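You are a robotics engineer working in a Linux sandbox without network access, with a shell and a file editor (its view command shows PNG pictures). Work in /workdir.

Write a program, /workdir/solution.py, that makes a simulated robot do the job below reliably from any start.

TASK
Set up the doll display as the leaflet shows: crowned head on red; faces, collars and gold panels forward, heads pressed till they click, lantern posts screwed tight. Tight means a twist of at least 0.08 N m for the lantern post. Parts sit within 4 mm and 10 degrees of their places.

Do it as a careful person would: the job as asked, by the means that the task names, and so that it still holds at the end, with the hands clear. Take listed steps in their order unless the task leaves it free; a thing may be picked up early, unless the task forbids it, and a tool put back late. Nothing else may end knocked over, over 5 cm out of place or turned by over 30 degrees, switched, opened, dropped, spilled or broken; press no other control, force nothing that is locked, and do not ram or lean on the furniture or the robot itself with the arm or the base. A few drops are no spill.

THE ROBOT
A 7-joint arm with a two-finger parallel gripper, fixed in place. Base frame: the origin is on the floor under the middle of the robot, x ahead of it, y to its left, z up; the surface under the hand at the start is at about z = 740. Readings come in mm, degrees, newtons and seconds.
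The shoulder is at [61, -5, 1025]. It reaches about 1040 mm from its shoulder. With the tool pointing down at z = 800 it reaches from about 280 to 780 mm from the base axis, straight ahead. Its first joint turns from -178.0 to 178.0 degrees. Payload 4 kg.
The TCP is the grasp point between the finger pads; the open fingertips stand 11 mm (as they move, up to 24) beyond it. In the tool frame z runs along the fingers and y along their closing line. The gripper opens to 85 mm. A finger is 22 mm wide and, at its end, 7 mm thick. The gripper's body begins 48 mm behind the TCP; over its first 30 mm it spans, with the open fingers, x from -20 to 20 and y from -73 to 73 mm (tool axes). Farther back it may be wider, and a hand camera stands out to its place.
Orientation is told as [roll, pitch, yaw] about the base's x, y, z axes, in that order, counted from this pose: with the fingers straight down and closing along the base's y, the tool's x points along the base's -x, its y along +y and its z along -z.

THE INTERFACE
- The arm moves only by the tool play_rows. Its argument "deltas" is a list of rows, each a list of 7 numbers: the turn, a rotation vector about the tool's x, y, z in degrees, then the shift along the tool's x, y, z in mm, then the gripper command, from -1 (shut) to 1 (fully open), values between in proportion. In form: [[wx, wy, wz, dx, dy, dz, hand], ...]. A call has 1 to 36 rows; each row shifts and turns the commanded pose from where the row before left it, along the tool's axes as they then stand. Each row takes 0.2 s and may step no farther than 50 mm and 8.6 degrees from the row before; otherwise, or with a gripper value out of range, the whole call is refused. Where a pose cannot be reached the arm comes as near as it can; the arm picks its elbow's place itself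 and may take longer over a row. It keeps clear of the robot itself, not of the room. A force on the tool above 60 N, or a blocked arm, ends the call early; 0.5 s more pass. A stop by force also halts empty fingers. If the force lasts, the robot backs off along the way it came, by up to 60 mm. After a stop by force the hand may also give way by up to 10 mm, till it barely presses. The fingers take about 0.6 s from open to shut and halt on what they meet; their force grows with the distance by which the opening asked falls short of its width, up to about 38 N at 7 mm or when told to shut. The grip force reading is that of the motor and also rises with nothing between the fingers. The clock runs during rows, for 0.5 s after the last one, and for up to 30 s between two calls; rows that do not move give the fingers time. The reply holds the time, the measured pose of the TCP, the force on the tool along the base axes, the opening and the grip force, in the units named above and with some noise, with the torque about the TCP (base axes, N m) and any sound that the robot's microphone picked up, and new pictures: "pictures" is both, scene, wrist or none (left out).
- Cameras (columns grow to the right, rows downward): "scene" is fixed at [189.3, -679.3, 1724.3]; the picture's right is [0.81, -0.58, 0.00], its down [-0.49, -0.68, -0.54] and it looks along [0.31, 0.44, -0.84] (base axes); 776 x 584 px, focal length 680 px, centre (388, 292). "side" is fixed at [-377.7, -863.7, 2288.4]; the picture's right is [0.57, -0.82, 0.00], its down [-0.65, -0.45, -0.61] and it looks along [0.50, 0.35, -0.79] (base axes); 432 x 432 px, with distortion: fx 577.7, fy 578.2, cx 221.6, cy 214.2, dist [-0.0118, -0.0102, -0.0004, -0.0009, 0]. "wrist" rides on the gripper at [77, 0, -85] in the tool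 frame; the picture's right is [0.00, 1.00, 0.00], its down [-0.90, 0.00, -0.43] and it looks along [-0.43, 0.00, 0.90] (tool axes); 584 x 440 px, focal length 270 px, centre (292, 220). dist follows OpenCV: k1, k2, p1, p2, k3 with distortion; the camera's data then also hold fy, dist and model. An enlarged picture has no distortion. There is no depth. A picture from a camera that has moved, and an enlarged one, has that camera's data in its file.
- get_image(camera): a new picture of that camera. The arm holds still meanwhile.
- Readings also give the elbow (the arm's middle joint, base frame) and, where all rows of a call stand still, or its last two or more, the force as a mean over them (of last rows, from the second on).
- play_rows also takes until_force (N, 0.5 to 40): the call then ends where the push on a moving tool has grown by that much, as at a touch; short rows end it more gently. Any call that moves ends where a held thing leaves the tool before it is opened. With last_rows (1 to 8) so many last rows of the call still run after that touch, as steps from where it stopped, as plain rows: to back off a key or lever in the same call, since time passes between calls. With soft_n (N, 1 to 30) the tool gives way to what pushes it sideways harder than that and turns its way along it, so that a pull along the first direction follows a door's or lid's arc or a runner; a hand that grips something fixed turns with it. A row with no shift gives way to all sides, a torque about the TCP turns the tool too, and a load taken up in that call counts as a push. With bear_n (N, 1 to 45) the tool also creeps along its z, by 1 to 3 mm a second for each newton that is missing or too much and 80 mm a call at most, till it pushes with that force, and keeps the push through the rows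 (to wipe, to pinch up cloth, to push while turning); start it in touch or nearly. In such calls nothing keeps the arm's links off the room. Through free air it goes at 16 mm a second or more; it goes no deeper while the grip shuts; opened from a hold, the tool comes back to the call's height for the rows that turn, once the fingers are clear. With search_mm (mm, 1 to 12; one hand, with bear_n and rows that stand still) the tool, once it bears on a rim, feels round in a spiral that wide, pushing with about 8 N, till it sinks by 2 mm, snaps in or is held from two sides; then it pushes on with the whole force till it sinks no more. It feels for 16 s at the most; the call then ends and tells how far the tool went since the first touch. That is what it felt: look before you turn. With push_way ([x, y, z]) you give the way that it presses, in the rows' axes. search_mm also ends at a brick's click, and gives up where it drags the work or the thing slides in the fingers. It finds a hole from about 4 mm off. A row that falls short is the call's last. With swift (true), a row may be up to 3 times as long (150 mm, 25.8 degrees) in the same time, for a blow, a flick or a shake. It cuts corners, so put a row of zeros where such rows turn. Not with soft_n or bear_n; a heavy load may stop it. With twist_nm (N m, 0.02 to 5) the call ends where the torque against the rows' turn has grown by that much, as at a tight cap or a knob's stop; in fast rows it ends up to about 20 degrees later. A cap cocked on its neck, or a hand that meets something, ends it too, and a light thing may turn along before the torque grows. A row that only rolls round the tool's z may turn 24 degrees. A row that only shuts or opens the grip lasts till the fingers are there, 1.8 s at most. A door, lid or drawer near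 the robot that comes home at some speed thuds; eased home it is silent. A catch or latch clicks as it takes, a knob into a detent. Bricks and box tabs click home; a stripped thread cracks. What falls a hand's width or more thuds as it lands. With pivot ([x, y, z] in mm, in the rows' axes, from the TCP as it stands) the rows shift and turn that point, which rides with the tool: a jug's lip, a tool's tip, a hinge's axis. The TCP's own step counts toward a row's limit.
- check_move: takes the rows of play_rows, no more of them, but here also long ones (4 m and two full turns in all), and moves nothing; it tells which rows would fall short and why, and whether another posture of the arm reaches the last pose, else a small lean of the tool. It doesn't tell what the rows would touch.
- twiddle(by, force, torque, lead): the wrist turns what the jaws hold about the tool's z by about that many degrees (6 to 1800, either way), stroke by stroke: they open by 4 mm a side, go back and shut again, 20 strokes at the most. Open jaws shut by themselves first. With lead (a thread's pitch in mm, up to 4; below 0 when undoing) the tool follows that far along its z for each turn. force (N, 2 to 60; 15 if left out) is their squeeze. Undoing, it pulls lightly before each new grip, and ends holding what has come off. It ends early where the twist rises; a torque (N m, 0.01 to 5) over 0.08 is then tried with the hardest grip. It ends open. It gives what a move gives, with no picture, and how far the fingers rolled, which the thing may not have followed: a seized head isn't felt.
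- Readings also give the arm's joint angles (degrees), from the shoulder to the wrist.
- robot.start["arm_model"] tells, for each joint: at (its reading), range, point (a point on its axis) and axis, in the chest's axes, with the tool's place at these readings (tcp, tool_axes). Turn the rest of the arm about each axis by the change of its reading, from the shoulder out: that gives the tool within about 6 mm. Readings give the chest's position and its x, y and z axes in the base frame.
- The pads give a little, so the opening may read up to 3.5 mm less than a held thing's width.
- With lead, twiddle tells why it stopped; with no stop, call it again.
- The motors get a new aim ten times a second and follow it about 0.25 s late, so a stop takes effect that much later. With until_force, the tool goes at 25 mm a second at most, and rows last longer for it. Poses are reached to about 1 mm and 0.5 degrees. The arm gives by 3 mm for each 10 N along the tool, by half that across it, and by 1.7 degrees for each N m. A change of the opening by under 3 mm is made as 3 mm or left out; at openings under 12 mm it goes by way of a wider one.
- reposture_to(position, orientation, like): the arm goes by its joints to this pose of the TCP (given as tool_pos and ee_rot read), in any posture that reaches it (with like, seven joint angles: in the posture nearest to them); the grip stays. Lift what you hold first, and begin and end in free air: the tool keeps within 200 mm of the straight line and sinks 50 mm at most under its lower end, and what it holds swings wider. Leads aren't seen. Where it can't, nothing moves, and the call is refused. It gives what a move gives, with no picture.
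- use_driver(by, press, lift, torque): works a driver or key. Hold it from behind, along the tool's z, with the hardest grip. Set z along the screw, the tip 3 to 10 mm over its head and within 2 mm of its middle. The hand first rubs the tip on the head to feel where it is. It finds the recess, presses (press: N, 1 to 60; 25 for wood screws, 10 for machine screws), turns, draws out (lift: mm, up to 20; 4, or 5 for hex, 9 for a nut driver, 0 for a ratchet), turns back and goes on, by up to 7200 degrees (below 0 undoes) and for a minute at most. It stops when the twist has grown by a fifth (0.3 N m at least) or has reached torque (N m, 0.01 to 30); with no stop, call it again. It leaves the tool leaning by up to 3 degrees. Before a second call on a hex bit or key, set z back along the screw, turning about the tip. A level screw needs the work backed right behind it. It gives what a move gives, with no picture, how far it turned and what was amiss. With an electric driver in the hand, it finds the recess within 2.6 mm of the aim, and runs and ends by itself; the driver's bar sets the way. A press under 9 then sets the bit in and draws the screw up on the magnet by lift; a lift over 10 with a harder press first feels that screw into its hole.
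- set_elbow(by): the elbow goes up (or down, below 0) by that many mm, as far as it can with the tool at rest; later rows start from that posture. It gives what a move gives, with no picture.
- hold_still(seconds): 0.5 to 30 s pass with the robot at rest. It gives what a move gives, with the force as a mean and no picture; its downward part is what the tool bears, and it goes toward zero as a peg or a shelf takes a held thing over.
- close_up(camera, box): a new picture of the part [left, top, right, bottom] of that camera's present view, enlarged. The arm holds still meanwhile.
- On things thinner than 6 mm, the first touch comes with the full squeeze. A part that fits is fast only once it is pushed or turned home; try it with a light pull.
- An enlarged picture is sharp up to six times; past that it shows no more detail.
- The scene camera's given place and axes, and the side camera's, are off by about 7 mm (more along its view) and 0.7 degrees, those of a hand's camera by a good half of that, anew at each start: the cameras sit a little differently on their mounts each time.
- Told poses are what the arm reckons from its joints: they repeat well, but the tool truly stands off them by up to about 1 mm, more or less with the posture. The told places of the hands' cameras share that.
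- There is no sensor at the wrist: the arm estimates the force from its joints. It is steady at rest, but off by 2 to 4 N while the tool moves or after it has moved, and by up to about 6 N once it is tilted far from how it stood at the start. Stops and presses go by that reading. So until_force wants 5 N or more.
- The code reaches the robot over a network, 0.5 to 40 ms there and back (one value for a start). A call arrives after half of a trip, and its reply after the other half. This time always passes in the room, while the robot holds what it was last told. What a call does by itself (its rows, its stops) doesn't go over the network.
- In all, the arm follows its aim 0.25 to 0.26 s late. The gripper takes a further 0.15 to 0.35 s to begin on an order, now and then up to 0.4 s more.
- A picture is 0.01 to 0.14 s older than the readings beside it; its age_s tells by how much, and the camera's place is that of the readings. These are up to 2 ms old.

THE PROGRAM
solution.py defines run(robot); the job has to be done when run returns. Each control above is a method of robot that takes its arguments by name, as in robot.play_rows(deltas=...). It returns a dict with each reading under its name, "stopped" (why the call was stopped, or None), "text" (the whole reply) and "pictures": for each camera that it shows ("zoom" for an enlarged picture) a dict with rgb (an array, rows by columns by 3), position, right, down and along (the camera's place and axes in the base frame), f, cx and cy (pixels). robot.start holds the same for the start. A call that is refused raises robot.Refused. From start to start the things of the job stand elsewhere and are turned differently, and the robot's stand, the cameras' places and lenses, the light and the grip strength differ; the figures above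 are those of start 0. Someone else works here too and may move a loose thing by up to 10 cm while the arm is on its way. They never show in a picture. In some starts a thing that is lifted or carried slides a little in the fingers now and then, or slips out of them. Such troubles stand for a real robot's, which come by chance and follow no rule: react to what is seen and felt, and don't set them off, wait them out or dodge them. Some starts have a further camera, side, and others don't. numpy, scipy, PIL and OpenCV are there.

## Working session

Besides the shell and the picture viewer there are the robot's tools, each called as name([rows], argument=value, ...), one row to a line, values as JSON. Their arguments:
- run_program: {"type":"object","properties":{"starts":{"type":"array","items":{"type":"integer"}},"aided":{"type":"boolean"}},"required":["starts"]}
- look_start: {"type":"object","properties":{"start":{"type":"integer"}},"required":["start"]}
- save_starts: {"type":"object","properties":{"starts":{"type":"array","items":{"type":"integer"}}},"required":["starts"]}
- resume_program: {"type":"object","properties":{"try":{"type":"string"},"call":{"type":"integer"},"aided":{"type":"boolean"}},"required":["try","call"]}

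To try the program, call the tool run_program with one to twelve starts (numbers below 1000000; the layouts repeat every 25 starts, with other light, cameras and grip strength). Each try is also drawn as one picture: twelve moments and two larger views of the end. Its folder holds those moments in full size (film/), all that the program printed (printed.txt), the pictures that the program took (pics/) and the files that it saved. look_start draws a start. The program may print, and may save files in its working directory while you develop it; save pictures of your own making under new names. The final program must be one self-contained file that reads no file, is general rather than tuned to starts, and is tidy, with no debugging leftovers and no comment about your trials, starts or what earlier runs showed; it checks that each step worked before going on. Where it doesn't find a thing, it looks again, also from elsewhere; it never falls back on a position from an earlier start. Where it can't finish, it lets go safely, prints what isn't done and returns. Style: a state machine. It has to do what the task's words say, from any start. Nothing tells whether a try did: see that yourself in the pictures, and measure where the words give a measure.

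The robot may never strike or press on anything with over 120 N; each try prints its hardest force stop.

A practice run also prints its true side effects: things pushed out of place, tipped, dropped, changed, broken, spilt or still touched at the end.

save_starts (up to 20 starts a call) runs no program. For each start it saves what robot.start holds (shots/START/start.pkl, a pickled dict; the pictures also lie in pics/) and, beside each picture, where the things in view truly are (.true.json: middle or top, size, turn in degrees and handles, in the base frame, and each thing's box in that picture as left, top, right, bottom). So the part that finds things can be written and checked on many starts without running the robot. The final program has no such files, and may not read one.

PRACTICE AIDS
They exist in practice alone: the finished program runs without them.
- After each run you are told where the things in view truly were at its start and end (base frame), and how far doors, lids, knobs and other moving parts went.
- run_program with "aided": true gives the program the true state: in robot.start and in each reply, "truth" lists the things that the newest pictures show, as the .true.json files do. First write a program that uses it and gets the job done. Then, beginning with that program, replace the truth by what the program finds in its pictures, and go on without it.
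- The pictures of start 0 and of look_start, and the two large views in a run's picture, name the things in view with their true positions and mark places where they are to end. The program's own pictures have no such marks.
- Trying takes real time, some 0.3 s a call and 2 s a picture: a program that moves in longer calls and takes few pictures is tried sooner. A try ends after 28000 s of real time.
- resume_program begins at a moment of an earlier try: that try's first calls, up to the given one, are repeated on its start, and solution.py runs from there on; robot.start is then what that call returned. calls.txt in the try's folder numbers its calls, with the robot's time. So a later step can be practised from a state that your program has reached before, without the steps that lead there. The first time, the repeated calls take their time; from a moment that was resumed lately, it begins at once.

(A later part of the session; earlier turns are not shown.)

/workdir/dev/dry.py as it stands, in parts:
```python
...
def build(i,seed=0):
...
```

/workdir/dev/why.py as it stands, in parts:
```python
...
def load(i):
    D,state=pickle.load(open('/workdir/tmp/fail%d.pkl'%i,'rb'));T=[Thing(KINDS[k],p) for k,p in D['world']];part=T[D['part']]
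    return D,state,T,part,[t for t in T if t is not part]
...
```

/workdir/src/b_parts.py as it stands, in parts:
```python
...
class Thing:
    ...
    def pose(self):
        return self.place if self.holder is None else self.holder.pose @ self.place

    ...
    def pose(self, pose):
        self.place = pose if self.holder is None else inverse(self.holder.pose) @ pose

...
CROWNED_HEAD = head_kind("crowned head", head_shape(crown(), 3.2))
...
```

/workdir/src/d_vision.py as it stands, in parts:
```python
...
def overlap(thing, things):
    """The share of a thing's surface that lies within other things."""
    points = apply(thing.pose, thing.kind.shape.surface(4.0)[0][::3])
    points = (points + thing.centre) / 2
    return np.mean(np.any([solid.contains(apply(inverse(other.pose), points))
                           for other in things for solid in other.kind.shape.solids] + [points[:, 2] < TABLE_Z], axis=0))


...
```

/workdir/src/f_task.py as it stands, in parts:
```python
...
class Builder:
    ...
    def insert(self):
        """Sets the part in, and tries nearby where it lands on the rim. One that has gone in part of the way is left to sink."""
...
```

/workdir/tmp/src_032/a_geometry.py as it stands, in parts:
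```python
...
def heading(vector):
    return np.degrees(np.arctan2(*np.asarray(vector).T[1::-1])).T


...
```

```bash
cd /workdir/dev; cat > /tmp/t.py <<'E'
import sys;sys.path.insert(0,'/workdir/dev')
from why import *
b=build(4);h=[p for p in b.parts if p.kind is CROWNED_HEAD][0]
for t in b.things:
    if t is not h and np.linalg.norm(t.centre-h.centre)<150: print(t.kind.name,t.centre,round(heading(t.pose[:3,0])),overlap(h,[t]))
E
python /tmp/t.py; ls ../runs | grep 'start\(4\|29\|54\|79\|104\|129\)$'; grep 'head' ../runs/030_start104/log.txt | grep 'plan\|pinpoint\|best_fit' | head; python - <<'E'
import pickle,numpy as np
S=pickle.load(open('/workdir/runs/030_start104/v/end.pkl','rb'))
import glob
f=sorted(glob.glob('/workdir/runs/030_start104/v/state*'))[0]
for k,p,h in pickle.load(open(f,'rb'))['world']:
    if 'head' in k or k in('block','rack'): print(k,p[:3,3].round())
E
```

```text
rack [610.  361.7 753. ] -83 0.0
pink tree [754.  216.  774.7] -105 0.0
screen panel [560.4 355.6 806.2] -83 0.0
screen panel [610.  361.7 806.2] -83 0.0
screen panel [659.6 367.8 806.2] -83 0.0
030_start104
 321   512 == plan capped head
 323   518   best_fit capped head q=0.73 view [323] moved [ 1.1  0.1 -0.4  1.4  2.7  0.7]
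 324   518   pinpoint capped head q=0.82 view [324] moved [-0.8 -0.6  0.4  0.8  0.7  0.1]
 324   518 == plan capped head
 326   520   best_fit capped head q=0.76 view [326] moved [ 0.3 -0.  -0.3 -0.9 -0.4 -0.5]
 327   520   pinpoint capped head q=0.81 view [327] moved [-0.8 -0.4  0.6  0.8 -0.5  0.2]
 348   554 == plan crowned head
 350   559   best_fit crowned head q=0.72 view [350] moved [ 0.9  1.6 -0.9  0.1 -2.3  0.2]
 351   559   pinpoint crowned head q=0.82 view [351] moved [ 0.1 -0.2  0.3 -1.1 -0.4 -0. ]
 365   576 == plan crowned head
rack [610. 361. 740.]
block [ 644. -130.  740.]
capped head [ 522. -284.  755.]
crowned head [ 681. -305.  755.]
```

run_program(starts=[375,382,390,396,401,407,415,421,427,434,442,448], aided=true)

```text
start 375: the program ran to its end; ended at 74 s after 36 calls; force stops 0; side effects: none; picture: runs/033_start375/film.png
truly, at the start (base frame, mm): doll plinth middle [561.0, -25.0, 768.0], turned -93.0 degrees; screen panel middle [524.0, 215.0, 806.0], turned -91.0 degrees; screen panel middle [574.0, 215.0, 806.0], turned -91.0 degrees; screen panel middle [624.0, 214.0, 806.0], turned -91.0 degrees; rush mat middle [399.0, -148.0, 747.0], turned -124.0 degrees; blue doll body middle [461.0, 369.0, 761.0], turned -107.0 degrees; tree tub middle [471.0, -246.0, 753.0], turned -126.0 degrees; green toy tree middle [642.0, -446.0, 775.0], turned 40.0 degrees; lantern globe middle [743.0, -135.0, 757.0], turned 59.0 degrees; rush mat middle [373.0, 174.0, 747.0], turned -149.0 degrees; red doll body middle [612.0, 368.0, 761.0], turned -112.0 degrees; tree tub middle [379.0, -289.0, 753.0], turned -85.0 degrees; pink toy tree middle [413.0, -52.0, 775.0], turned 61.0 degrees; lantern globe middle [341.0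, -32.0, 757.0], turned -2.0 degrees; capped doll head middle [447.0, -441.0, 754.0], turned 18.0 degrees; lantern post middle [643.0, -355.0, 752.0], turned 171.0 degrees
truly, at the end (base frame, mm): doll plinth middle [561.0, -25.0, 768.0], turned -93.0 degrees; screen panel middle [524.0, 215.0, 806.0], turned -91.0 degrees; screen panel middle [574.0, 215.0, 806.0], turned -91.0 degrees; screen panel middle [624.0, 214.0, 806.0], turned -91.0 degrees; rush mat middle [399.0, -148.0, 747.0], turned -124.0 degrees; blue doll body middle [461.0, 369.0, 761.0], turned -107.0 degrees; tree tub middle [471.0, -246.0, 753.0], turned -126.0 degrees; green toy tree middle [642.0, -446.0, 775.0], turned 40.0 degrees; lantern globe middle [743.0, -135.0, 757.0], turned 59.0 degrees; rush mat middle [373.0, 174.0, 747.0], turned -149.0 degrees; red doll body middle [612.0, 368.0, 761.0], turned -112.0 degrees; tree tub middle [379.0, -289.0, 753.0], turned -85.0 degrees; pink toy tree middle [413.0, -52.0, 775.0], turned 61.0 degrees; lantern globe middle [341.0, -32.0, 757.0], turned -2.0 degrees; capped doll head middle [447.0, -441.0, 754.0], turned 18.0 degrees; lantern post middle [643.0, -355.0, 752.0], turned 171.0 degrees
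ths=(18, 14, 10, 6), yaws=(), pitches=(0, 135), cants=(0,), cost=0),), lead=9.2, rests=(array([[1., 0., 0., 0.],
       [0., 1., 0., 0.],
       [0., 0., 1., 0.],
       [0., 0., 0., 1.]]), array([[ 1.,  0.,  0.,  0.],
       [ 0., -1., -0.,  0.],
       [ 0.,  0., -1., 26.],
       [ 0.,  0.,  0.,  1.]]), array([[ 1. ,  0. ,  0. ,  0. ],
       [ 0. ,  0.1, -1. , 12.9],
       [ 0. ,  1. ,  0.1, 13.9],
       [ 0. ,  0. ,  0. ,  1. ]])), usual=1, proud=0, plain=1), seat=array([[  1.,   0.,   0., -82.],
       [  0.,   1.,   0., -60.],
       [  0.,   0.,   1.,   0.],
       [  0.,   0.,   0.,   1.]]), part=None, placed=False, done=False, clicked=False, turned=0, troubles=7, fumbles=7, states=16) is not in list
tub: Job(kind=Kind(name='tub', shape=<<run_path>.Shape object at 0x7f51922b8b00>, colour='wood', period=0, grips=(Grip(height=24, width=34, depths=(18, 14, 10, 6), yaws=(), pitches=(0, 135), cants=(0,), cost=0),), lead=9.2, rests=(array([[1., 0., 0., 0.],
       [0., 1., 0., 0.],
       [0., 0., 1., 0.],
       [0., 0., 0., 1.]]), array([[ 1.,  0.,  0.,  0.],
       [ 0., -1., -0.,  0.],
       [ 0.,  0., -1., 26.],
       [ 0.,  0.,  0.,  1.]]), array([[ 1. ,  0. ,  0. ,  0. ],
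       [ 0. ,  0.1, -1. , 12.9],
       [ 0. ,  1. ,  0.1, 13.9],
       [ 0. ,  0. ,  0. ,  1. ]])), usual=1, proud=0, plain=1), seat=array([[  1.,   0.,   0., -82.],
       [  0.,   1.,   0., -60.],
       [  0.,   0.,   1.,   0.],
       [  0.,   0.,   0.,   1.]]), part=None, placed=False, done=False, clicked=False, turned=0, troubles=8, fumbles=8, states=18) is not in list
tub: Job(kind=Kind(name='tub', shape=<<run_path>.Shape object at 0x7f51922b8b00>, colour='wood', period=0, grips=(Grip(height=24, width=34, depths=(18, 14, 10, 6), yaws=(), pitches=(0, 135), cants=(0,), cost=0),), lead=9.2, rests=(array([[1., 0., 0., 0.],
       [0., 1., 0., 0.],
       [0., 0., 1., 0.],
       [0., 0., 0., 1.]]), array([[ 1.,  0.,  0.,  0.],
       [ 0., -1., -0.,  0.],
       [ 0.,  0., -1., 26.],
       [ 0.,  0.,  0.,  1.]]), array([[ 1. ,  0. ,  0. ,  0. ],
       [ 0. ,  0.1, -1. , 12.9],
       [ 0. ,  1. ,  0.1, 13.9],
       [ 0. ,  0. ,  0. ,  1. ]])), usual=1, proud=0, plain=1), seat=array([[  1.,   0.,   0., -82.],
       [  0.,   1.,   0., -60.],
       [  0.,   0.,   1.,   0.],
       [  0.,   0.,   0.,   1.]]), part=None, placed=False, done=False, clicked=False, turned=0, troubles=9, fumbles=9, states=20) is not in list
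Not done: screen panel, screen panel, screen panel

start 382: the program ran to its end; ended at 72 s after 36 calls; force stops 0; side effects: none; picture: runs/033_start382/film.png
truly, at the start (base frame, mm): doll plinth middle [645.0, 107.0, 768.0], turned -17.0 degrees; screen panel middle [591.0, 338.0, 806.0], turned -96.0 degrees; screen panel middle [641.0, 332.0, 806.0], turned -96.0 degrees; screen panel middle [690.0, 327.0, 806.0], turned -96.0 degrees; rush mat middle [435.0, 346.0, 747.0], turned 16.0 degrees; blue doll body middle [582.0, 501.0, 761.0], turned -59.0 degrees; tree tub middle [545.0, -374.0, 753.0], turned -61.0 degrees; green toy tree middle [647.0, -319.0, 775.0], turned 115.0 degrees; lantern globe middle [732.0, -325.0, 757.0], turned 14.0 degrees; rush mat middle [467.0, 472.0, 747.0], turned 70.0 degrees; red doll body middle [407.0, 218.0, 761.0], turned -15.0 degrees; tree tub middle [422.0, -338.0, 753.0], turned -125.0 degrees; pink toy tree middle [428.0, -110.0, 775.0], turned 153.0 degrees; lantern globe middle [421.0, -211.0, 757.0], turned 178.0 degrees; capped doll head middle [730.0, -244.0, 754.0], turned 91.0 degrees; lantern post middle [517.0, -221.0, 752.0], turned -127.0 degrees
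truly, at the end (base frame, mm): doll plinth middle [645.0, 107.0, 768.0], turned -17.0 degrees; screen panel middle [591.0, 338.0, 806.0], turned -96.0 degrees; screen panel middle [641.0, 332.0, 806.0], turned -96.0 degrees; screen panel middle [690.0, 327.0, 806.0], turned -96.0 degrees; rush mat middle [435.0, 346.0, 747.0], turned 16.0 degrees; blue doll body middle [582.0, 501.0, 761.0], turned -59.0 degrees; tree tub middle [545.0, -374.0, 753.0], turned -61.0 degrees; green toy tree middle [647.0, -319.0, 775.0], turned 115.0 degrees; lantern globe middle [732.0, -325.0, 757.0], turned 14.0 degrees; rush mat middle [467.0, 472.0, 747.0], turned 70.0 degrees; red doll body middle [407.0, 218.0, 761.0], turned -15.0 degrees; tree tub middle [422.0, -338.0, 753.0], turned -125.0 degrees; pink toy tree middle [428.0, -110.0, 775.0], turned 153.0 degrees; lantern globe middle [421.0, -211.0, 757.0], turned 178.0 degrees; capped doll head middle [730.0, -244.0, 754.0], turned 91.0 degrees; lantern post middle [517.0, -221.0, 752.0], turned -127.0 degrees
ths=(18, 14, 10, 6), yaws=(), pitches=(0, 135), cants=(0,), cost=0),), lead=9.2, rests=(array([[1., 0., 0., 0.],
       [0., 1., 0., 0.],
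       [0., 0., 1., 0.],
       [0., 0., 0., 1.]]), array([[ 1.,  0.,  0.,  0.],
       [ 0., -1., -0.,  0.],
       [ 0.,  0., -1., 26.],
       [ 0.,  0.,  0.,  1.]]), array([[ 1. ,  0. ,  0. ,  0. ],
       [ 0. ,  0.1, -1. , 12.9],
       [ 0. ,  1. ,  0.1, 13.9],
       [ 0. ,  0. ,  0. ,  1. ]])), usual=1, proud=0, plain=1), seat=array([[  1.,   0.,   0., -82.],
       [  0.,   1.,   0., -60.],
       [  0.,   0.,   1.,   0.],
       [  0.,   0.,   0.,   1.]]), part=None, placed=False, done=False, clicked=False, turned=0, troubles=7, fumbles=7, states=16) is not in list
tub: Job(kind=Kind(name='tub', shape=<<run_path>.Shape object at 0x7f02d1f58b00>, colour='wood', period=0, grips=(Grip(height=24, width=34, depths=(18, 14, 10, 6), yaws=(), pitches=(0, 135), cants=(0,), cost=0),), lead=9.2, rests=(array([[1., 0., 0., 0.],
       [0., 1., 0., 0.],
       [0., 0., 1., 0.],
       [0., 0., 0., 1.]]), array([[ 1.,  0.,  0.,  0.],
       [ 0., -1., -0.,  0.],
       [ 0.,  0., -1., 26.],
       [ 0.,  0.,  0.,  1.]]), array([[ 1. ,  0. ,  0. ,  0. ],
       [ 0. ,  0.1, -1. , 12.9],
       [ 0. ,  1. ,  0.1, 13.9],
       [ 0. ,  0. ,  0. ,  1. ]])), usual=1, proud=0, plain=1), seat=array([[  1.,   0.,   0., -82.],
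       [  0.,   1.,   0., -60.],
       [  0.,   0.,   1.,   0.],
       [  0.,   0.,   0.,   1.]]), part=None, placed=False, done=False, clicked=False, turned=0, troubles=8, fumbles=8, states=18) is not in list
tub: Job(kind=Kind(name='tub', shape=<<run_path>.Shape object at 0x7f02d1f58b00>, colour='wood', period=0, grips=(Grip(height=24, width=34, depths=(18, 14, 10, 6), yaws=(), pitches=(0, 135), cants=(0,), cost=0),), lead=9.2, rests=(array([[1., 0., 0., 0.],
       [0., 1., 0., 0.],
       [0., 0., 1., 0.],
       [0., 0., 0., 1.]]), array([[ 1.,  0.,  0.,  0.],
       [ 0., -1., -0.,  0.],
       [ 0.,  0., -1., 26.],
       [ 0.,  0.,  0.,  1.]]), array([[ 1. ,  0. ,  0. ,  0. ],
       [ 0. ,  0.1, -1. , 12.9],
       [ 0. ,  1. ,  0.1, 13.9],
       [ 0. ,  0. ,  0. ,  1. ]])), usual=1, proud=0, plain=1), seat=array([[  1.,   0.,   0., -82.],
       [  0.,   1.,   0., -60.],
       [  0.,   0.,   1.,   0.],
       [  0.,   0.,   0.,   1.]]), part=None, placed=False, done=False, clicked=False, turned=0, troubles=9, fumbles=9, states=20) is not in list
Not done: screen panel, screen panel, screen panel

start 390: the program ran to its end; ended at 70 s after 36 calls; force stops 0; side effects: none; picture: runs/033_start390/film.png
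truly, at the start (base frame, mm): doll plinth middle [719.0, -21.0, 768.0], turned -156.0 degrees; screen panel middle [663.0, 203.0, 806.0], turned -72.0 degrees; screen panel middle [710.0, 219.0, 806.0], turned -72.0 degrees; screen panel middle [757.0, 235.0, 806.0], turned -72.0 degrees; rush mat middle [420.0, -155.0, 747.0], turned 9.0 degrees; blue doll body middle [423.0, 131.0, 761.0], turned 46.0 degrees; tree tub middle [652.0, -458.0, 753.0], turned 71.0 degrees; green toy tree middle [504.0, -222.0, 775.0], turned 38.0 degrees; lantern globe middle [498.0, 27.0, 757.0], turned 93.0 degrees; rush mat middle [525.0, 385.0, 747.0], turned 17.0 degrees; red doll body middle [480.0, 232.0, 761.0], turned 77.0 degrees; tree tub middle [447.0, -429.0, 753.0], turned -176.0 degrees; pink toy tree middle [648.0, -214.0, 775.0], turned 45.0 degrees; lantern globe middle [414.0, -30.0, 757.0], turned 134.0 degrees; capped doll head middle [335.0, -326.0, 754.0], turned -140.0 degrees; lantern post middle [524.0, -423.0, 752.0], turned 71.0 degrees
truly, at the end (base frame, mm): doll plinth middle [719.0, -21.0, 768.0], turned -156.0 degrees; screen panel middle [663.0, 203.0, 806.0], turned -72.0 degrees; screen panel middle [710.0, 219.0, 806.0], turned -72.0 degrees; screen panel middle [757.0, 235.0, 806.0], turned -72.0 degrees; rush mat middle [420.0, -155.0, 747.0], turned 9.0 degrees; blue doll body middle [423.0, 131.0, 761.0], turned 46.0 degrees; tree tub middle [652.0, -458.0, 753.0], turned 71.0 degrees; green toy tree middle [504.0, -222.0, 775.0], turned 38.0 degrees; lantern globe middle [498.0, 27.0, 757.0], turned 93.0 degrees; rush mat middle [525.0, 385.0, 747.0], turned 17.0 degrees; red doll body middle [480.0, 232.0, 761.0], turned 77.0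 degrees; tree tub middle [447.0, -429.0, 753.0], turned -176.0 degrees; pink toy tree middle [648.0, -214.0, 775.0], turned 45.0 degrees; lantern globe middle [414.0, -30.0, 757.0], turned 134.0 degrees; capped doll head middle [335.0, -326.0, 754.0], turned -140.0 degrees; lantern post middle [524.0, -423.0, 752.0], turned 71.0 degrees
ths=(18, 14, 10, 6), yaws=(), pitches=(0, 135), cants=(0,), cost=0),), lead=9.2, rests=(array([[1., 0., 0., 0.],
       [0., 1., 0., 0.],
       [0., 0., 1., 0.],
       [0., 0., 0., 1.]]), array([[ 1.,  0.,  0.,  0.],
       [ 0., -1., -0.,  0.],
       [ 0.,  0., -1., 26.],
       [ 0.,  0.,  0.,  1.]]), array([[ 1. ,  0. ,  0. ,  0. ],
       [ 0. ,  0.1, -1. , 12.9],
       [ 0. ,  1. ,  0.1, 13.9],
       [ 0. ,  0. ,  0. ,  1. ]])), usual=1, proud=0, plain=1), seat=array([[  1.,   0.,   0., -82.],
       [  0.,   1.,   0., -60.],
       [  0.,   0.,   1.,   0.],
       [  0.,   0.,   0.,   1.]]), part=None, placed=False, done=False, clicked=False, turned=0, troubles=7, fumbles=7, states=16) is not in list
tub: Job(kind=Kind(name='tub', shape=<<run_path>.Shape object at 0x7fdee3248b00>, colour='wood', period=0, grips=(Grip(height=24, width=34, depths=(18, 14, 10, 6), yaws=(), pitches=(0, 135), cants=(0,), cost=0),), lead=9.2, rests=(array([[1., 0., 0., 0.],
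       [0., 1., 0., 0.],
       [0., 0., 1., 0.],
       [0., 0., 0., 1.]]), array([[ 1.,  0.,  0.,  0.],
       [ 0., -1., -0.,  0.],
       [ 0.,  0., -1., 26.],
       [ 0.,  0.,  0.,  1.]]), array([[ 1. ,  0. ,  0. ,  0. ],
       [ 0. ,  0.1, -1. , 12.9],
       [ 0. ,  1. ,  0.1, 13.9],
       [ 0. ,  0. ,  0. ,  1. ]])), usual=1, proud=0, plain=1), seat=array([[  1.,   0.,   0., -82.],
       [  0.,   1.,   0., -60.],
       [  0.,   0.,   1.,   0.],
       [  0.,   0.,   0.,   1.]]), part=None, placed=False, done=False, clicked=False, turned=0, troubles=8, fumbles=8, states=18) is not in list
tub: Job(kind=Kind(name='tub', shape=<<run_path>.Shape object at 0x7fdee3248b00>, colour='wood', period=0, grips=(Grip(height=24, width=34, depths=(18, 14, 10, 6), yaws=(), pitches=(0, 135), cants=(0,), cost=0),), lead=9.2, rests=(array([[1., 0., 0., 0.],
       [0., 1., 0., 0.],
       [0., 0., 1., 0.],
       [0., 0., 0., 1.]]), array([[ 1.,  0.,  0.,  0.],
       [ 0., -1., -0.,  0.],
       [ 0.,  0., -1., 26.],
       [ 0.,  0.,  0.,  1.]]), array([[ 1. ,  0. ,  0. ,  0. ],
       [ 0. ,  0.1, -1. , 12.9],
       [ 0. ,  1. ,  0.1, 13.9],
       [ 0. ,  0. ,  0. ,  1. ]])), usual=1, proud=0, plain=1), seat=array([[  1.,   0.,   0., -82.],
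       [  0.,   1.,   0., -60.],
       [  0.,   0.,   1.,   0.],
       [  0.,   0.,   0.,   1.]]), part=None, placed=False, done=False, clicked=False, turned=0, troubles=9, fumbles=9, states=20) is not in list
Not done: screen panel, screen panel, screen panel

start 396: the program ran to its end; ended at 68 s after 36 calls; force stops 0; side effects: none; picture: runs/033_start396/film.png
truly, at the start (base frame, mm): doll plinth middle [764.0, 40.0, 768.0], turned -156.0 degrees; screen panel middle [519.0, 271.0, 806.0], turned -76.0 degrees; screen panel middle [567.0, 283.0, 806.0], turned -76.0 degrees; screen panel middle [616.0, 295.0, 806.0], turned -76.0 degrees; rush mat middle [741.0, 242.0, 747.0], turned 135.0 degrees; blue doll body middle [403.0, 291.0, 761.0], turned -11.0 degrees; tree tub middle [543.0, 113.0, 753.0], turned -83.0 degrees; green toy tree middle [746.0, -168.0, 775.0], turned 25.0 degrees; lantern globe middle [526.0, -33.0, 757.0], turned -60.0 degrees; rush mat middle [478.0, 419.0, 747.0], turned -61.0 degrees; red doll body middle [426.0, 110.0, 761.0], turned 160.0 degrees; tree tub middle [534.0, -111.0, 753.0], turned 4.0 degrees; pink toy tree middle [602.0, -166.0, 775.0], turned -60.0 degrees; lantern globe middle [427.0, -26.0, 757.0], turned -32.0 degrees; capped doll head middle [484.0, -184.0, 754.0], turned -47.0 degrees; lantern post middle [532.0, -281.0, 752.0], turned 30.0 degrees
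truly, at the end (base frame, mm): doll plinth middle [764.0, 40.0, 768.0], turned -156.0 degrees; screen panel middle [519.0, 271.0, 806.0], turned -76.0 degrees; screen panel middle [567.0, 283.0, 806.0], turned -76.0 degrees; screen panel middle [616.0, 295.0, 806.0], turned -76.0 degrees; rush mat middle [741.0, 242.0, 747.0], turned 135.0 degrees; blue doll body middle [403.0, 291.0, 761.0], turned -11.0 degrees; tree tub middle [543.0, 113.0, 753.0], turned -83.0 degrees; green toy tree middle [746.0, -168.0, 775.0], turned 25.0 degrees; lantern globe middle [526.0, -33.0, 757.0], turned -60.0 degrees; rush mat middle [478.0, 419.0, 747.0], turned -61.0 degrees; red doll body middle [426.0, 110.0, 761.0], turned 160.0 degrees; tree tub middle [534.0, -111.0, 753.0], turned 4.0 degrees; pink toy tree middle [602.0, -166.0, 775.0], turned -60.0 degrees; lantern globe middle [427.0, -26.0, 757.0], turned -32.0 degrees; capped doll head middle [484.0, -184.0, 754.0], turned -47.0 degrees; lantern post middle [532.0, -281.0, 752.0], turned 30.0 degrees
ths=(18, 14, 10, 6), yaws=(), pitches=(0, 135), cants=(0,), cost=0),), lead=9.2, rests=(array([[1., 0., 0., 0.],
       [0., 1., 0., 0.],
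       [0., 0., 1., 0.],
       [0., 0., 0., 1.]]), array([[ 1.,  0.,  0.,  0.],
       [ 0., -1., -0.,  0.],
       [ 0.,  0., -1., 26.],
       [ 0.,  0.,  0.,  1.]]), array([[ 1. ,  0. ,  0. ,  0. ],
       [ 0. ,  0.1, -1. , 12.9],
       [ 0. ,  1. ,  0.1, 13.9],
       [ 0. ,  0. ,  0. ,  1. ]])), usual=1, proud=0, plain=1), seat=array([[  1.,   0.,   0., -82.],
       [  0.,   1.,   0., -60.],
       [  0.,   0.,   1.,   0.],
       [  0.,   0.,   0.,   1.]]), part=None, placed=False, done=False, clicked=False, turned=0, troubles=7, fumbles=7, states=16) is not in list
tub: Job(kind=Kind(name='tub', shape=<<run_path>.Shape object at 0x7f404dbd4b00>, colour='wood', period=0, grips=(Grip(height=24, width=34, depths=(18, 14, 10, 6), yaws=(), pitches=(0, 135), cants=(0,), cost=0),), lead=9.2, rests=(array([[1., 0., 0., 0.],
       [0., 1., 0., 0.],
       [0., 0., 1., 0.],
       [0., 0., 0., 1.]]), array([[ 1.,  0.,  0.,  0.],
       [ 0., -1., -0.,  0.],
       [ 0.,  0., -1., 26.],
       [ 0.,  0.,  0.,  1.]]), array([[ 1. ,  0. ,  0. ,  0. ],
       [ 0. ,  0.1, -1. , 12.9],
       [ 0. ,  1. ,  0.1, 13.9],
       [ 0. ,  0. ,  0. ,  1. ]])), usual=1, proud=0, plain=1), seat=array([[  1.,   0.,   0., -82.],
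       [  0.,   1.,   0., -60.],
       [  0.,   0.,   1.,   0.],
       [  0.,   0.,   0.,   1.]]), part=None, placed=False, done=False, clicked=False, turned=0, troubles=8, fumbles=8, states=18) is not in list
tub: Job(kind=Kind(name='tub', shape=<<run_path>.Shape object at 0x7f404dbd4b00>, colour='wood', period=0, grips=(Grip(height=24, width=34, depths=(18, 14, 10, 6), yaws=(), pitches=(0, 135), cants=(0,), cost=0),), lead=9.2, rests=(array([[1., 0., 0., 0.],
       [0., 1., 0., 0.],
       [0., 0., 1., 0.],
       [0., 0., 0., 1.]]), array([[ 1.,  0.,  0.,  0.],
       [ 0., -1., -0.,  0.],
       [ 0.,  0., -1., 26.],
       [ 0.,  0.,  0.,  1.]]), array([[ 1. ,  0. ,  0. ,  0. ],
       [ 0. ,  0.1, -1. , 12.9],
       [ 0. ,  1. ,  0.1, 13.9],
       [ 0. ,  0. ,  0. ,  1. ]])), usual=1, proud=0, plain=1), seat=array([[  1.,   0.,   0., -82.],
       [  0.,   1.,   0., -60.],
       [  0.,   0.,   1.,   0.],
       [  0.,   0.,   0.,   1.]]), part=None, placed=False, done=False, clicked=False, turned=0, troubles=9, fumbles=9, states=20) is not in list
Not done: screen panel, screen panel, screen panel

start 401: the program ran to its end; ended at 66 s after 35 calls; force stops 0; side effects: none; picture: runs/033_start401/film.png
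truly, at the start (base frame, mm): doll plinth middle [582.0, 120.0, 768.0], turned -89.0 degrees; screen panel middle [660.0, 386.0, 806.0], turned -106.0 degrees; screen panel middle [708.0, 373.0, 806.0], turned -106.0 degrees; screen panel middle [756.0, 359.0, 806.0], turned -106.0 degrees; rush mat middle [518.0, 449.0, 747.0], turned -138.0 degrees; blue doll body middle [469.0, 357.0, 761.0], turned -150.0 degrees; tree tub middle [442.0, 119.0, 753.0], turned 95.0 degrees; green toy tree middle [464.0, -340.0, 775.0], turned 54.0 degrees; lantern globe middle [362.0, -47.0, 757.0], turned 1.0 degrees; rush mat middle [383.0, 254.0, 747.0], turned 30.0 degrees; red doll body middle [350.0, 355.0, 761.0], turned -130.0 degrees; tree tub middle [434.0, -178.0, 753.0], turned -170.0 degrees; pink toy tree middle [640.0, -247.0, 775.0], turned 126.0 degrees; lantern globe middle [439.0, -113.0, 757.0], turned 149.0 degrees; capped doll head middle [726.0, 119.0, 754.0], turned 80.0 degrees; lantern post middle [555.0, -293.0, 752.0], turned -80.0 degrees
truly, at the end (base frame, mm): doll plinth middle [582.0, 120.0, 768.0], turned -89.0 degrees; screen panel middle [660.0, 386.0, 806.0], turned -106.0 degrees; screen panel middle [708.0, 373.0, 806.0], turned -106.0 degrees; screen panel middle [756.0, 359.0, 806.0], turned -106.0 degrees; rush mat middle [518.0, 449.0, 747.0], turned -138.0 degrees; blue doll body middle [469.0, 357.0, 761.0], turned -150.0 degrees; tree tub middle [442.0, 119.0, 753.0], turned 95.0 degrees; green toy tree middle [464.0, -340.0, 775.0], turned 54.0 degrees; lantern globe middle [362.0, -47.0, 757.0], turned 1.0 degrees; rush mat middle [383.0, 254.0, 747.0], turned 30.0 degrees; red doll body middle [350.0, 355.0, 761.0],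 turned -130.0 degrees; tree tub middle [434.0, -178.0, 753.0], turned -170.0 degrees; pink toy tree middle [640.0, -247.0, 775.0], turned 126.0 degrees; lantern globe middle [439.0, -113.0, 757.0], turned 149.0 degrees; capped doll head middle [726.0, 119.0, 754.0], turned 80.0 degrees; lantern post middle [555.0, -293.0, 752.0], turned -80.0 degrees
 6), yaws=(), pitches=(0, 135), cants=(0,), cost=0),), lead=9.2, rests=(array([[1., 0., 0., 0.],
       [0., 1., 0., 0.],
       [0., 0., 1., 0.],
       [0., 0., 0., 1.]]), array([[ 1.,  0.,  0.,  0.],
       [ 0., -1., -0.,  0.],
       [ 0.,  0., -1., 26.],
       [ 0.,  0.,  0.,  1.]]), array([[ 1. ,  0. ,  0. ,  0. ],
       [ 0. ,  0.1, -1. , 12.9],
       [ 0. ,  1. ,  0.1, 13.9],
       [ 0. ,  0. ,  0. ,  1. ]])), usual=1, proud=0, plain=1), seat=array([[  1.,   0.,   0., -82.],
       [  0.,   1.,   0., -60.],
       [  0.,   0.,   1.,   0.],
       [  0.,   0.,   0.,   1.]]), part=None, placed=False, done=False, clicked=False, turned=0, troubles=7, fumbles=7, states=16) is not in list
tub: Job(kind=Kind(name='tub', shape=<<run_path>.Shape object at 0x7f8ae3100b00>, colour='wood', period=0, grips=(Grip(height=24, width=34, depths=(18, 14, 10, 6), yaws=(), pitches=(0, 135), cants=(0,), cost=0),), lead=9.2, rests=(array([[1., 0., 0., 0.],
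       [0., 1., 0., 0.],
       [0., 0., 1., 0.],
       [0., 0., 0., 1.]]), array([[ 1.,  0.,  0.,  0.],
       [ 0., -1., -0.,  0.],
       [ 0.,  0., -1., 26.],
       [ 0.,  0.,  0.,  1.]]), array([[ 1. ,  0. ,  0. ,  0. ],
       [ 0. ,  0.1, -1. , 12.9],
       [ 0. ,  1. ,  0.1, 13.9],
       [ 0. ,  0. ,  0. ,  1. ]])), usual=1, proud=0, plain=1), seat=array([[  1.,   0.,   0., -82.],
       [  0.,   1.,   0., -60.],
       [  0.,   0.,   1.,   0.],
       [  0.,   0.,   0.,   1.]]), part=None, placed=False, done=False, clicked=False, turned=0, troubles=8, fumbles=8, states=18) is not in list
tub: Job(kind=Kind(name='tub', shape=<<run_path>.Shape object at 0x7f8ae3100b00>, colour='wood', period=0, grips=(Grip(height=24, width=34, depths=(18, 14, 10, 6), yaws=(), pitches=(0, 135), cants=(0,), cost=0),), lead=9.2, rests=(array([[1., 0., 0., 0.],
       [0., 1., 0., 0.],
       [0., 0., 1., 0.],
       [0., 0., 0., 1.]]), array([[ 1.,  0.,  0.,  0.],
       [ 0., -1., -0.,  0.],
       [ 0.,  0., -1., 26.],
       [ 0.,  0.,  0.,  1.]]), array([[ 1. ,  0. ,  0. ,  0. ],
       [ 0. ,  0.1, -1. , 12.9],
       [ 0. ,  1. ,  0.1, 13.9],
       [ 0. ,  0. ,  0. ,  1. ]])), usual=1, proud=0, plain=1), seat=array([[  1.,   0.,   0., -82.],
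       [  0.,   1.,   0., -60.],
       [  0.,   0.,   1.,   0.],
       [  0.,   0.,   0.,   1.]]), part=None, placed=False, done=False, clicked=False, turned=0, troubles=9, fumbles=9, states=20) is not in list
Not done: mat, mat, blue body, red body, capped head, crowned head

start 407: the program ran to its end; ended at 71 s after 35 calls; force stops 0; side effects: none; picture: runs/033_start407/film.png
truly, at the start (base frame, mm): doll plinth middle [645.0, 107.0, 768.0], turned -17.0 degrees; screen panel middle [591.0, 338.0, 806.0], turned -96.0 degrees; screen panel middle [641.0, 332.0, 806.0], turned -96.0 degrees; screen panel middle [690.0, 327.0, 806.0], turned -96.0 degrees; rush mat middle [435.0, 346.0, 747.0], turned 16.0 degrees; blue doll body middle [582.0, 501.0, 761.0], turned -59.0 degrees; tree tub middle [545.0, -374.0, 753.0], turned -61.0 degrees; green toy tree middle [647.0, -319.0, 775.0], turned 115.0 degrees; lantern globe middle [732.0, -325.0, 757.0], turned 14.0 degrees; rush mat middle [467.0, 472.0, 747.0], turned 70.0 degrees; red doll body middle [407.0, 218.0, 761.0], turned -15.0 degrees; tree tub middle [422.0, -338.0, 753.0], turned -125.0 degrees; pink toy tree middle [428.0, -110.0, 775.0], turned 153.0 degrees; lantern globe middle [421.0, -211.0, 757.0], turned 178.0 degrees; capped doll head middle [730.0, -244.0, 754.0], turned 91.0 degrees; lantern post middle [517.0, -221.0, 752.0], turned -127.0 degrees
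truly, at the end (base frame, mm): doll plinth middle [645.0, 107.0, 768.0], turned -17.0 degrees; screen panel middle [591.0, 338.0, 806.0], turned -96.0 degrees; screen panel middle [641.0, 332.0, 806.0], turned -96.0 degrees; screen panel middle [690.0, 327.0, 806.0], turned -96.0 degrees; rush mat middle [435.0, 346.0, 747.0], turned 16.0 degrees; blue doll body middle [582.0, 501.0, 761.0], turned -59.0 degrees; tree tub middle [545.0, -374.0, 753.0], turned -61.0 degrees; green toy tree middle [647.0, -319.0, 775.0], turned 115.0 degrees; lantern globe middle [732.0, -325.0, 757.0], turned 14.0 degrees; rush mat middle [467.0, 472.0, 747.0], turned 70.0 degrees; red doll body middle [407.0, 218.0, 761.0], turned -15.0 degrees; tree tub middle [422.0, -338.0, 753.0], turned -125.0 degrees; pink toy tree middle [428.0, -110.0, 775.0], turned 153.0 degrees; lantern globe middle [421.0, -211.0, 757.0], turned 178.0 degrees; capped doll head middle [730.0, -244.0, 754.0], turned 91.0 degrees; lantern post middle [517.0, -221.0, 752.0], turned -127.0 degrees
 6), yaws=(), pitches=(0, 135), cants=(0,), cost=0),), lead=9.2, rests=(array([[1., 0., 0., 0.],
       [0., 1., 0., 0.],
       [0., 0., 1., 0.],
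       [0., 0., 0., 1.]]), array([[ 1.,  0.,  0.,  0.],
       [ 0., -1., -0.,  0.],
       [ 0.,  0., -1., 26.],
       [ 0.,  0.,  0.,  1.]]), array([[ 1. ,  0. ,  0. ,  0. ],
       [ 0. ,  0.1, -1. , 12.9],
       [ 0. ,  1. ,  0.1, 13.9],
       [ 0. ,  0. ,  0. ,  1. ]])), usual=1, proud=0, plain=1), seat=array([[  1.,   0.,   0., -82.],
       [  0.,   1.,   0., -60.],
       [  0.,   0.,   1.,   0.],
       [  0.,   0.,   0.,   1.]]), part=None, placed=False, done=False, clicked=False, turned=0, troubles=7, fumbles=7, states=16) is not in list
tub: Job(kind=Kind(name='tub', shape=<<run_path>.Shape object at 0x7fc2cdb18b00>, colour='wood', period=0, grips=(Grip(height=24, width=34, depths=(18, 14, 10, 6), yaws=(), pitches=(0, 135), cants=(0,), cost=0),), lead=9.2, rests=(array([[1., 0., 0., 0.],
       [0., 1., 0., 0.],
       [0., 0., 1., 0.],
       [0., 0., 0., 1.]]), array([[ 1.,  0.,  0.,  0.],
       [ 0., -1., -0.,  0.],
       [ 0.,  0., -1., 26.],
       [ 0.,  0.,  0.,  1.]]), array([[ 1. ,  0. ,  0. ,  0. ],
       [ 0. ,  0.1, -1. , 12.9],
       [ 0. ,  1. ,  0.1, 13.9],
       [ 0. ,  0. ,  0. ,  1. ]])), usual=1, proud=0, plain=1), seat=array([[  1.,   0.,   0., -82.],
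       [  0.,   1.,   0., -60.],
       [  0.,   0.,   1.,   0.],
       [  0.,   0.,   0.,   1.]]), part=None, placed=False, done=False, clicked=False, turned=0, troubles=8, fumbles=8, states=18) is not in list
tub: Job(kind=Kind(name='tub', shape=<<run_path>.Shape object at 0x7fc2cdb18b00>, colour='wood', period=0, grips=(Grip(height=24, width=34, depths=(18, 14, 10, 6), yaws=(), pitches=(0, 135), cants=(0,), cost=0),), lead=9.2, rests=(array([[1., 0., 0., 0.],
       [0., 1., 0., 0.],
       [0., 0., 1., 0.],
       [0., 0., 0., 1.]]), array([[ 1.,  0.,  0.,  0.],
       [ 0., -1., -0.,  0.],
       [ 0.,  0., -1., 26.],
       [ 0.,  0.,  0.,  1.]]), array([[ 1. ,  0. ,  0. ,  0. ],
       [ 0. ,  0.1, -1. , 12.9],
       [ 0. ,  1. ,  0.1, 13.9],
       [ 0. ,  0. ,  0. ,  1. ]])), usual=1, proud=0, plain=1), seat=array([[  1.,   0.,   0., -82.],
       [  0.,   1.,   0., -60.],
       [  0.,   0.,   1.,   0.],
       [  0.,   0.,   0.,   1.]]), part=None, placed=False, done=False, clicked=False, turned=0, troubles=9, fumbles=9, states=20) is not in list
Not done: mat, mat, blue body, red body, capped head, crowned head

start 415: the program ran to its end; ended at 68 s after 36 calls; force stops 0; side effects: none; picture: runs/033_start415/film.png
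truly, at the start (base frame, mm): doll plinth middle [719.0, -21.0, 768.0], turned -156.0 degrees; screen panel middle [663.0, 203.0, 806.0], turned -72.0 degrees; screen panel middle [710.0, 219.0, 806.0], turned -72.0 degrees; screen panel middle [757.0, 235.0, 806.0], turned -72.0 degrees; rush mat middle [420.0, -155.0, 747.0], turned 9.0 degrees; blue doll body middle [423.0, 131.0, 761.0], turned 46.0 degrees; tree tub middle [652.0, -458.0, 753.0], turned 71.0 degrees; green toy tree middle [504.0, -222.0, 775.0], turned 38.0 degrees; lantern globe middle [498.0, 27.0, 757.0], turned 93.0 degrees; rush mat middle [525.0, 385.0, 747.0], turned 17.0 degrees; red doll body middle [480.0, 232.0, 761.0], turned 77.0 degrees; tree tub middle [447.0, -429.0, 753.0], turned -176.0 degrees; pink toy tree middle [648.0, -214.0, 775.0], turned 45.0 degrees; lantern globe middle [414.0, -30.0, 757.0], turned 134.0 degrees; capped doll head middle [335.0, -326.0, 754.0], turned -140.0 degrees; lantern post middle [524.0, -423.0, 752.0], turned 71.0 degrees
truly, at the end (base frame, mm): doll plinth middle [719.0, -21.0, 768.0], turned -156.0 degrees; screen panel middle [663.0, 203.0, 806.0], turned -72.0 degrees; screen panel middle [710.0, 219.0, 806.0], turned -72.0 degrees; screen panel middle [757.0, 235.0, 806.0], turned -72.0 degrees; rush mat middle [420.0, -155.0, 747.0], turned 9.0 degrees; blue doll body middle [423.0, 131.0, 761.0], turned 46.0 degrees; tree tub middle [652.0, -458.0, 753.0], turned 71.0 degrees; green toy tree middle [504.0, -222.0, 775.0], turned 38.0 degrees; lantern globe middle [498.0, 27.0, 757.0], turned 93.0 degrees; rush mat middle [525.0, 385.0, 747.0], turned 17.0 degrees; red doll body middle [480.0, 232.0, 761.0], turned 77.0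 degrees; tree tub middle [447.0, -429.0, 753.0], turned -176.0 degrees; pink toy tree middle [648.0, -214.0, 775.0], turned 45.0 degrees; lantern globe middle [414.0, -30.0, 757.0], turned 134.0 degrees; capped doll head middle [335.0, -326.0, 754.0], turned -140.0 degrees; lantern post middle [524.0, -423.0, 752.0], turned 71.0 degrees
 6), yaws=(), pitches=(0, 135), cants=(0,), cost=0),), lead=9.2, rests=(array([[1., 0., 0., 0.],
       [0., 1., 0., 0.],
       [0., 0., 1., 0.],
       [0., 0., 0., 1.]]), array([[ 1.,  0.,  0.,  0.],
       [ 0., -1., -0.,  0.],
       [ 0.,  0., -1., 26.],
       [ 0.,  0.,  0.,  1.]]), array([[ 1. ,  0. ,  0. ,  0. ],
       [ 0. ,  0.1, -1. , 12.9],
       [ 0. ,  1. ,  0.1, 13.9],
       [ 0. ,  0. ,  0. ,  1. ]])), usual=1, proud=0, plain=1), seat=array([[  1.,   0.,   0., -82.],
       [  0.,   1.,   0., -60.],
       [  0.,   0.,   1.,   0.],
       [  0.,   0.,   0.,   1.]]), part=None, placed=False, done=False, clicked=False, turned=0, troubles=7, fumbles=7, states=16) is not in list
tub: Job(kind=Kind(name='tub', shape=<<run_path>.Shape object at 0x7f77a8674b00>, colour='wood', period=0, grips=(Grip(height=24, width=34, depths=(18, 14, 10, 6), yaws=(), pitches=(0, 135), cants=(0,), cost=0),), lead=9.2, rests=(array([[1., 0., 0., 0.],
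       [0., 1., 0., 0.],
       [0., 0., 1., 0.],
       [0., 0., 0., 1.]]), array([[ 1.,  0.,  0.,  0.],
       [ 0., -1., -0.,  0.],
       [ 0.,  0., -1., 26.],
       [ 0.,  0.,  0.,  1.]]), array([[ 1. ,  0. ,  0. ,  0. ],
       [ 0. ,  0.1, -1. , 12.9],
       [ 0. ,  1. ,  0.1, 13.9],
       [ 0. ,  0. ,  0. ,  1. ]])), usual=1, proud=0, plain=1), seat=array([[  1.,   0.,   0., -82.],
       [  0.,   1.,   0., -60.],
       [  0.,   0.,   1.,   0.],
       [  0.,   0.,   0.,   1.]]), part=None, placed=False, done=False, clicked=False, turned=0, troubles=8, fumbles=8, states=18) is not in list
tub: Job(kind=Kind(name='tub', shape=<<run_path>.Shape object at 0x7f77a8674b00>, colour='wood', period=0, grips=(Grip(height=24, width=34, depths=(18, 14, 10, 6), yaws=(), pitches=(0, 135), cants=(0,), cost=0),), lead=9.2, rests=(array([[1., 0., 0., 0.],
       [0., 1., 0., 0.],
       [0., 0., 1., 0.],
       [0., 0., 0., 1.]]), array([[ 1.,  0.,  0.,  0.],
       [ 0., -1., -0.,  0.],
       [ 0.,  0., -1., 26.],
       [ 0.,  0.,  0.,  1.]]), array([[ 1. ,  0. ,  0. ,  0. ],
       [ 0. ,  0.1, -1. , 12.9],
       [ 0. ,  1. ,  0.1, 13.9],
       [ 0. ,  0. ,  0. ,  1. ]])), usual=1, proud=0, plain=1), seat=array([[  1.,   0.,   0., -82.],
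       [  0.,   1.,   0., -60.],
       [  0.,   0.,   1.,   0.],
       [  0.,   0.,   0.,   1.]]), part=None, placed=False, done=False, clicked=False, turned=0, troubles=9, fumbles=9, states=20) is not in list
Not done: mat, mat, blue body, red body, capped head, crowned head

start 421: the program ran to its end; ended at 64 s after 35 calls; force stops 0; side effects: none; picture: runs/033_start421/film.png
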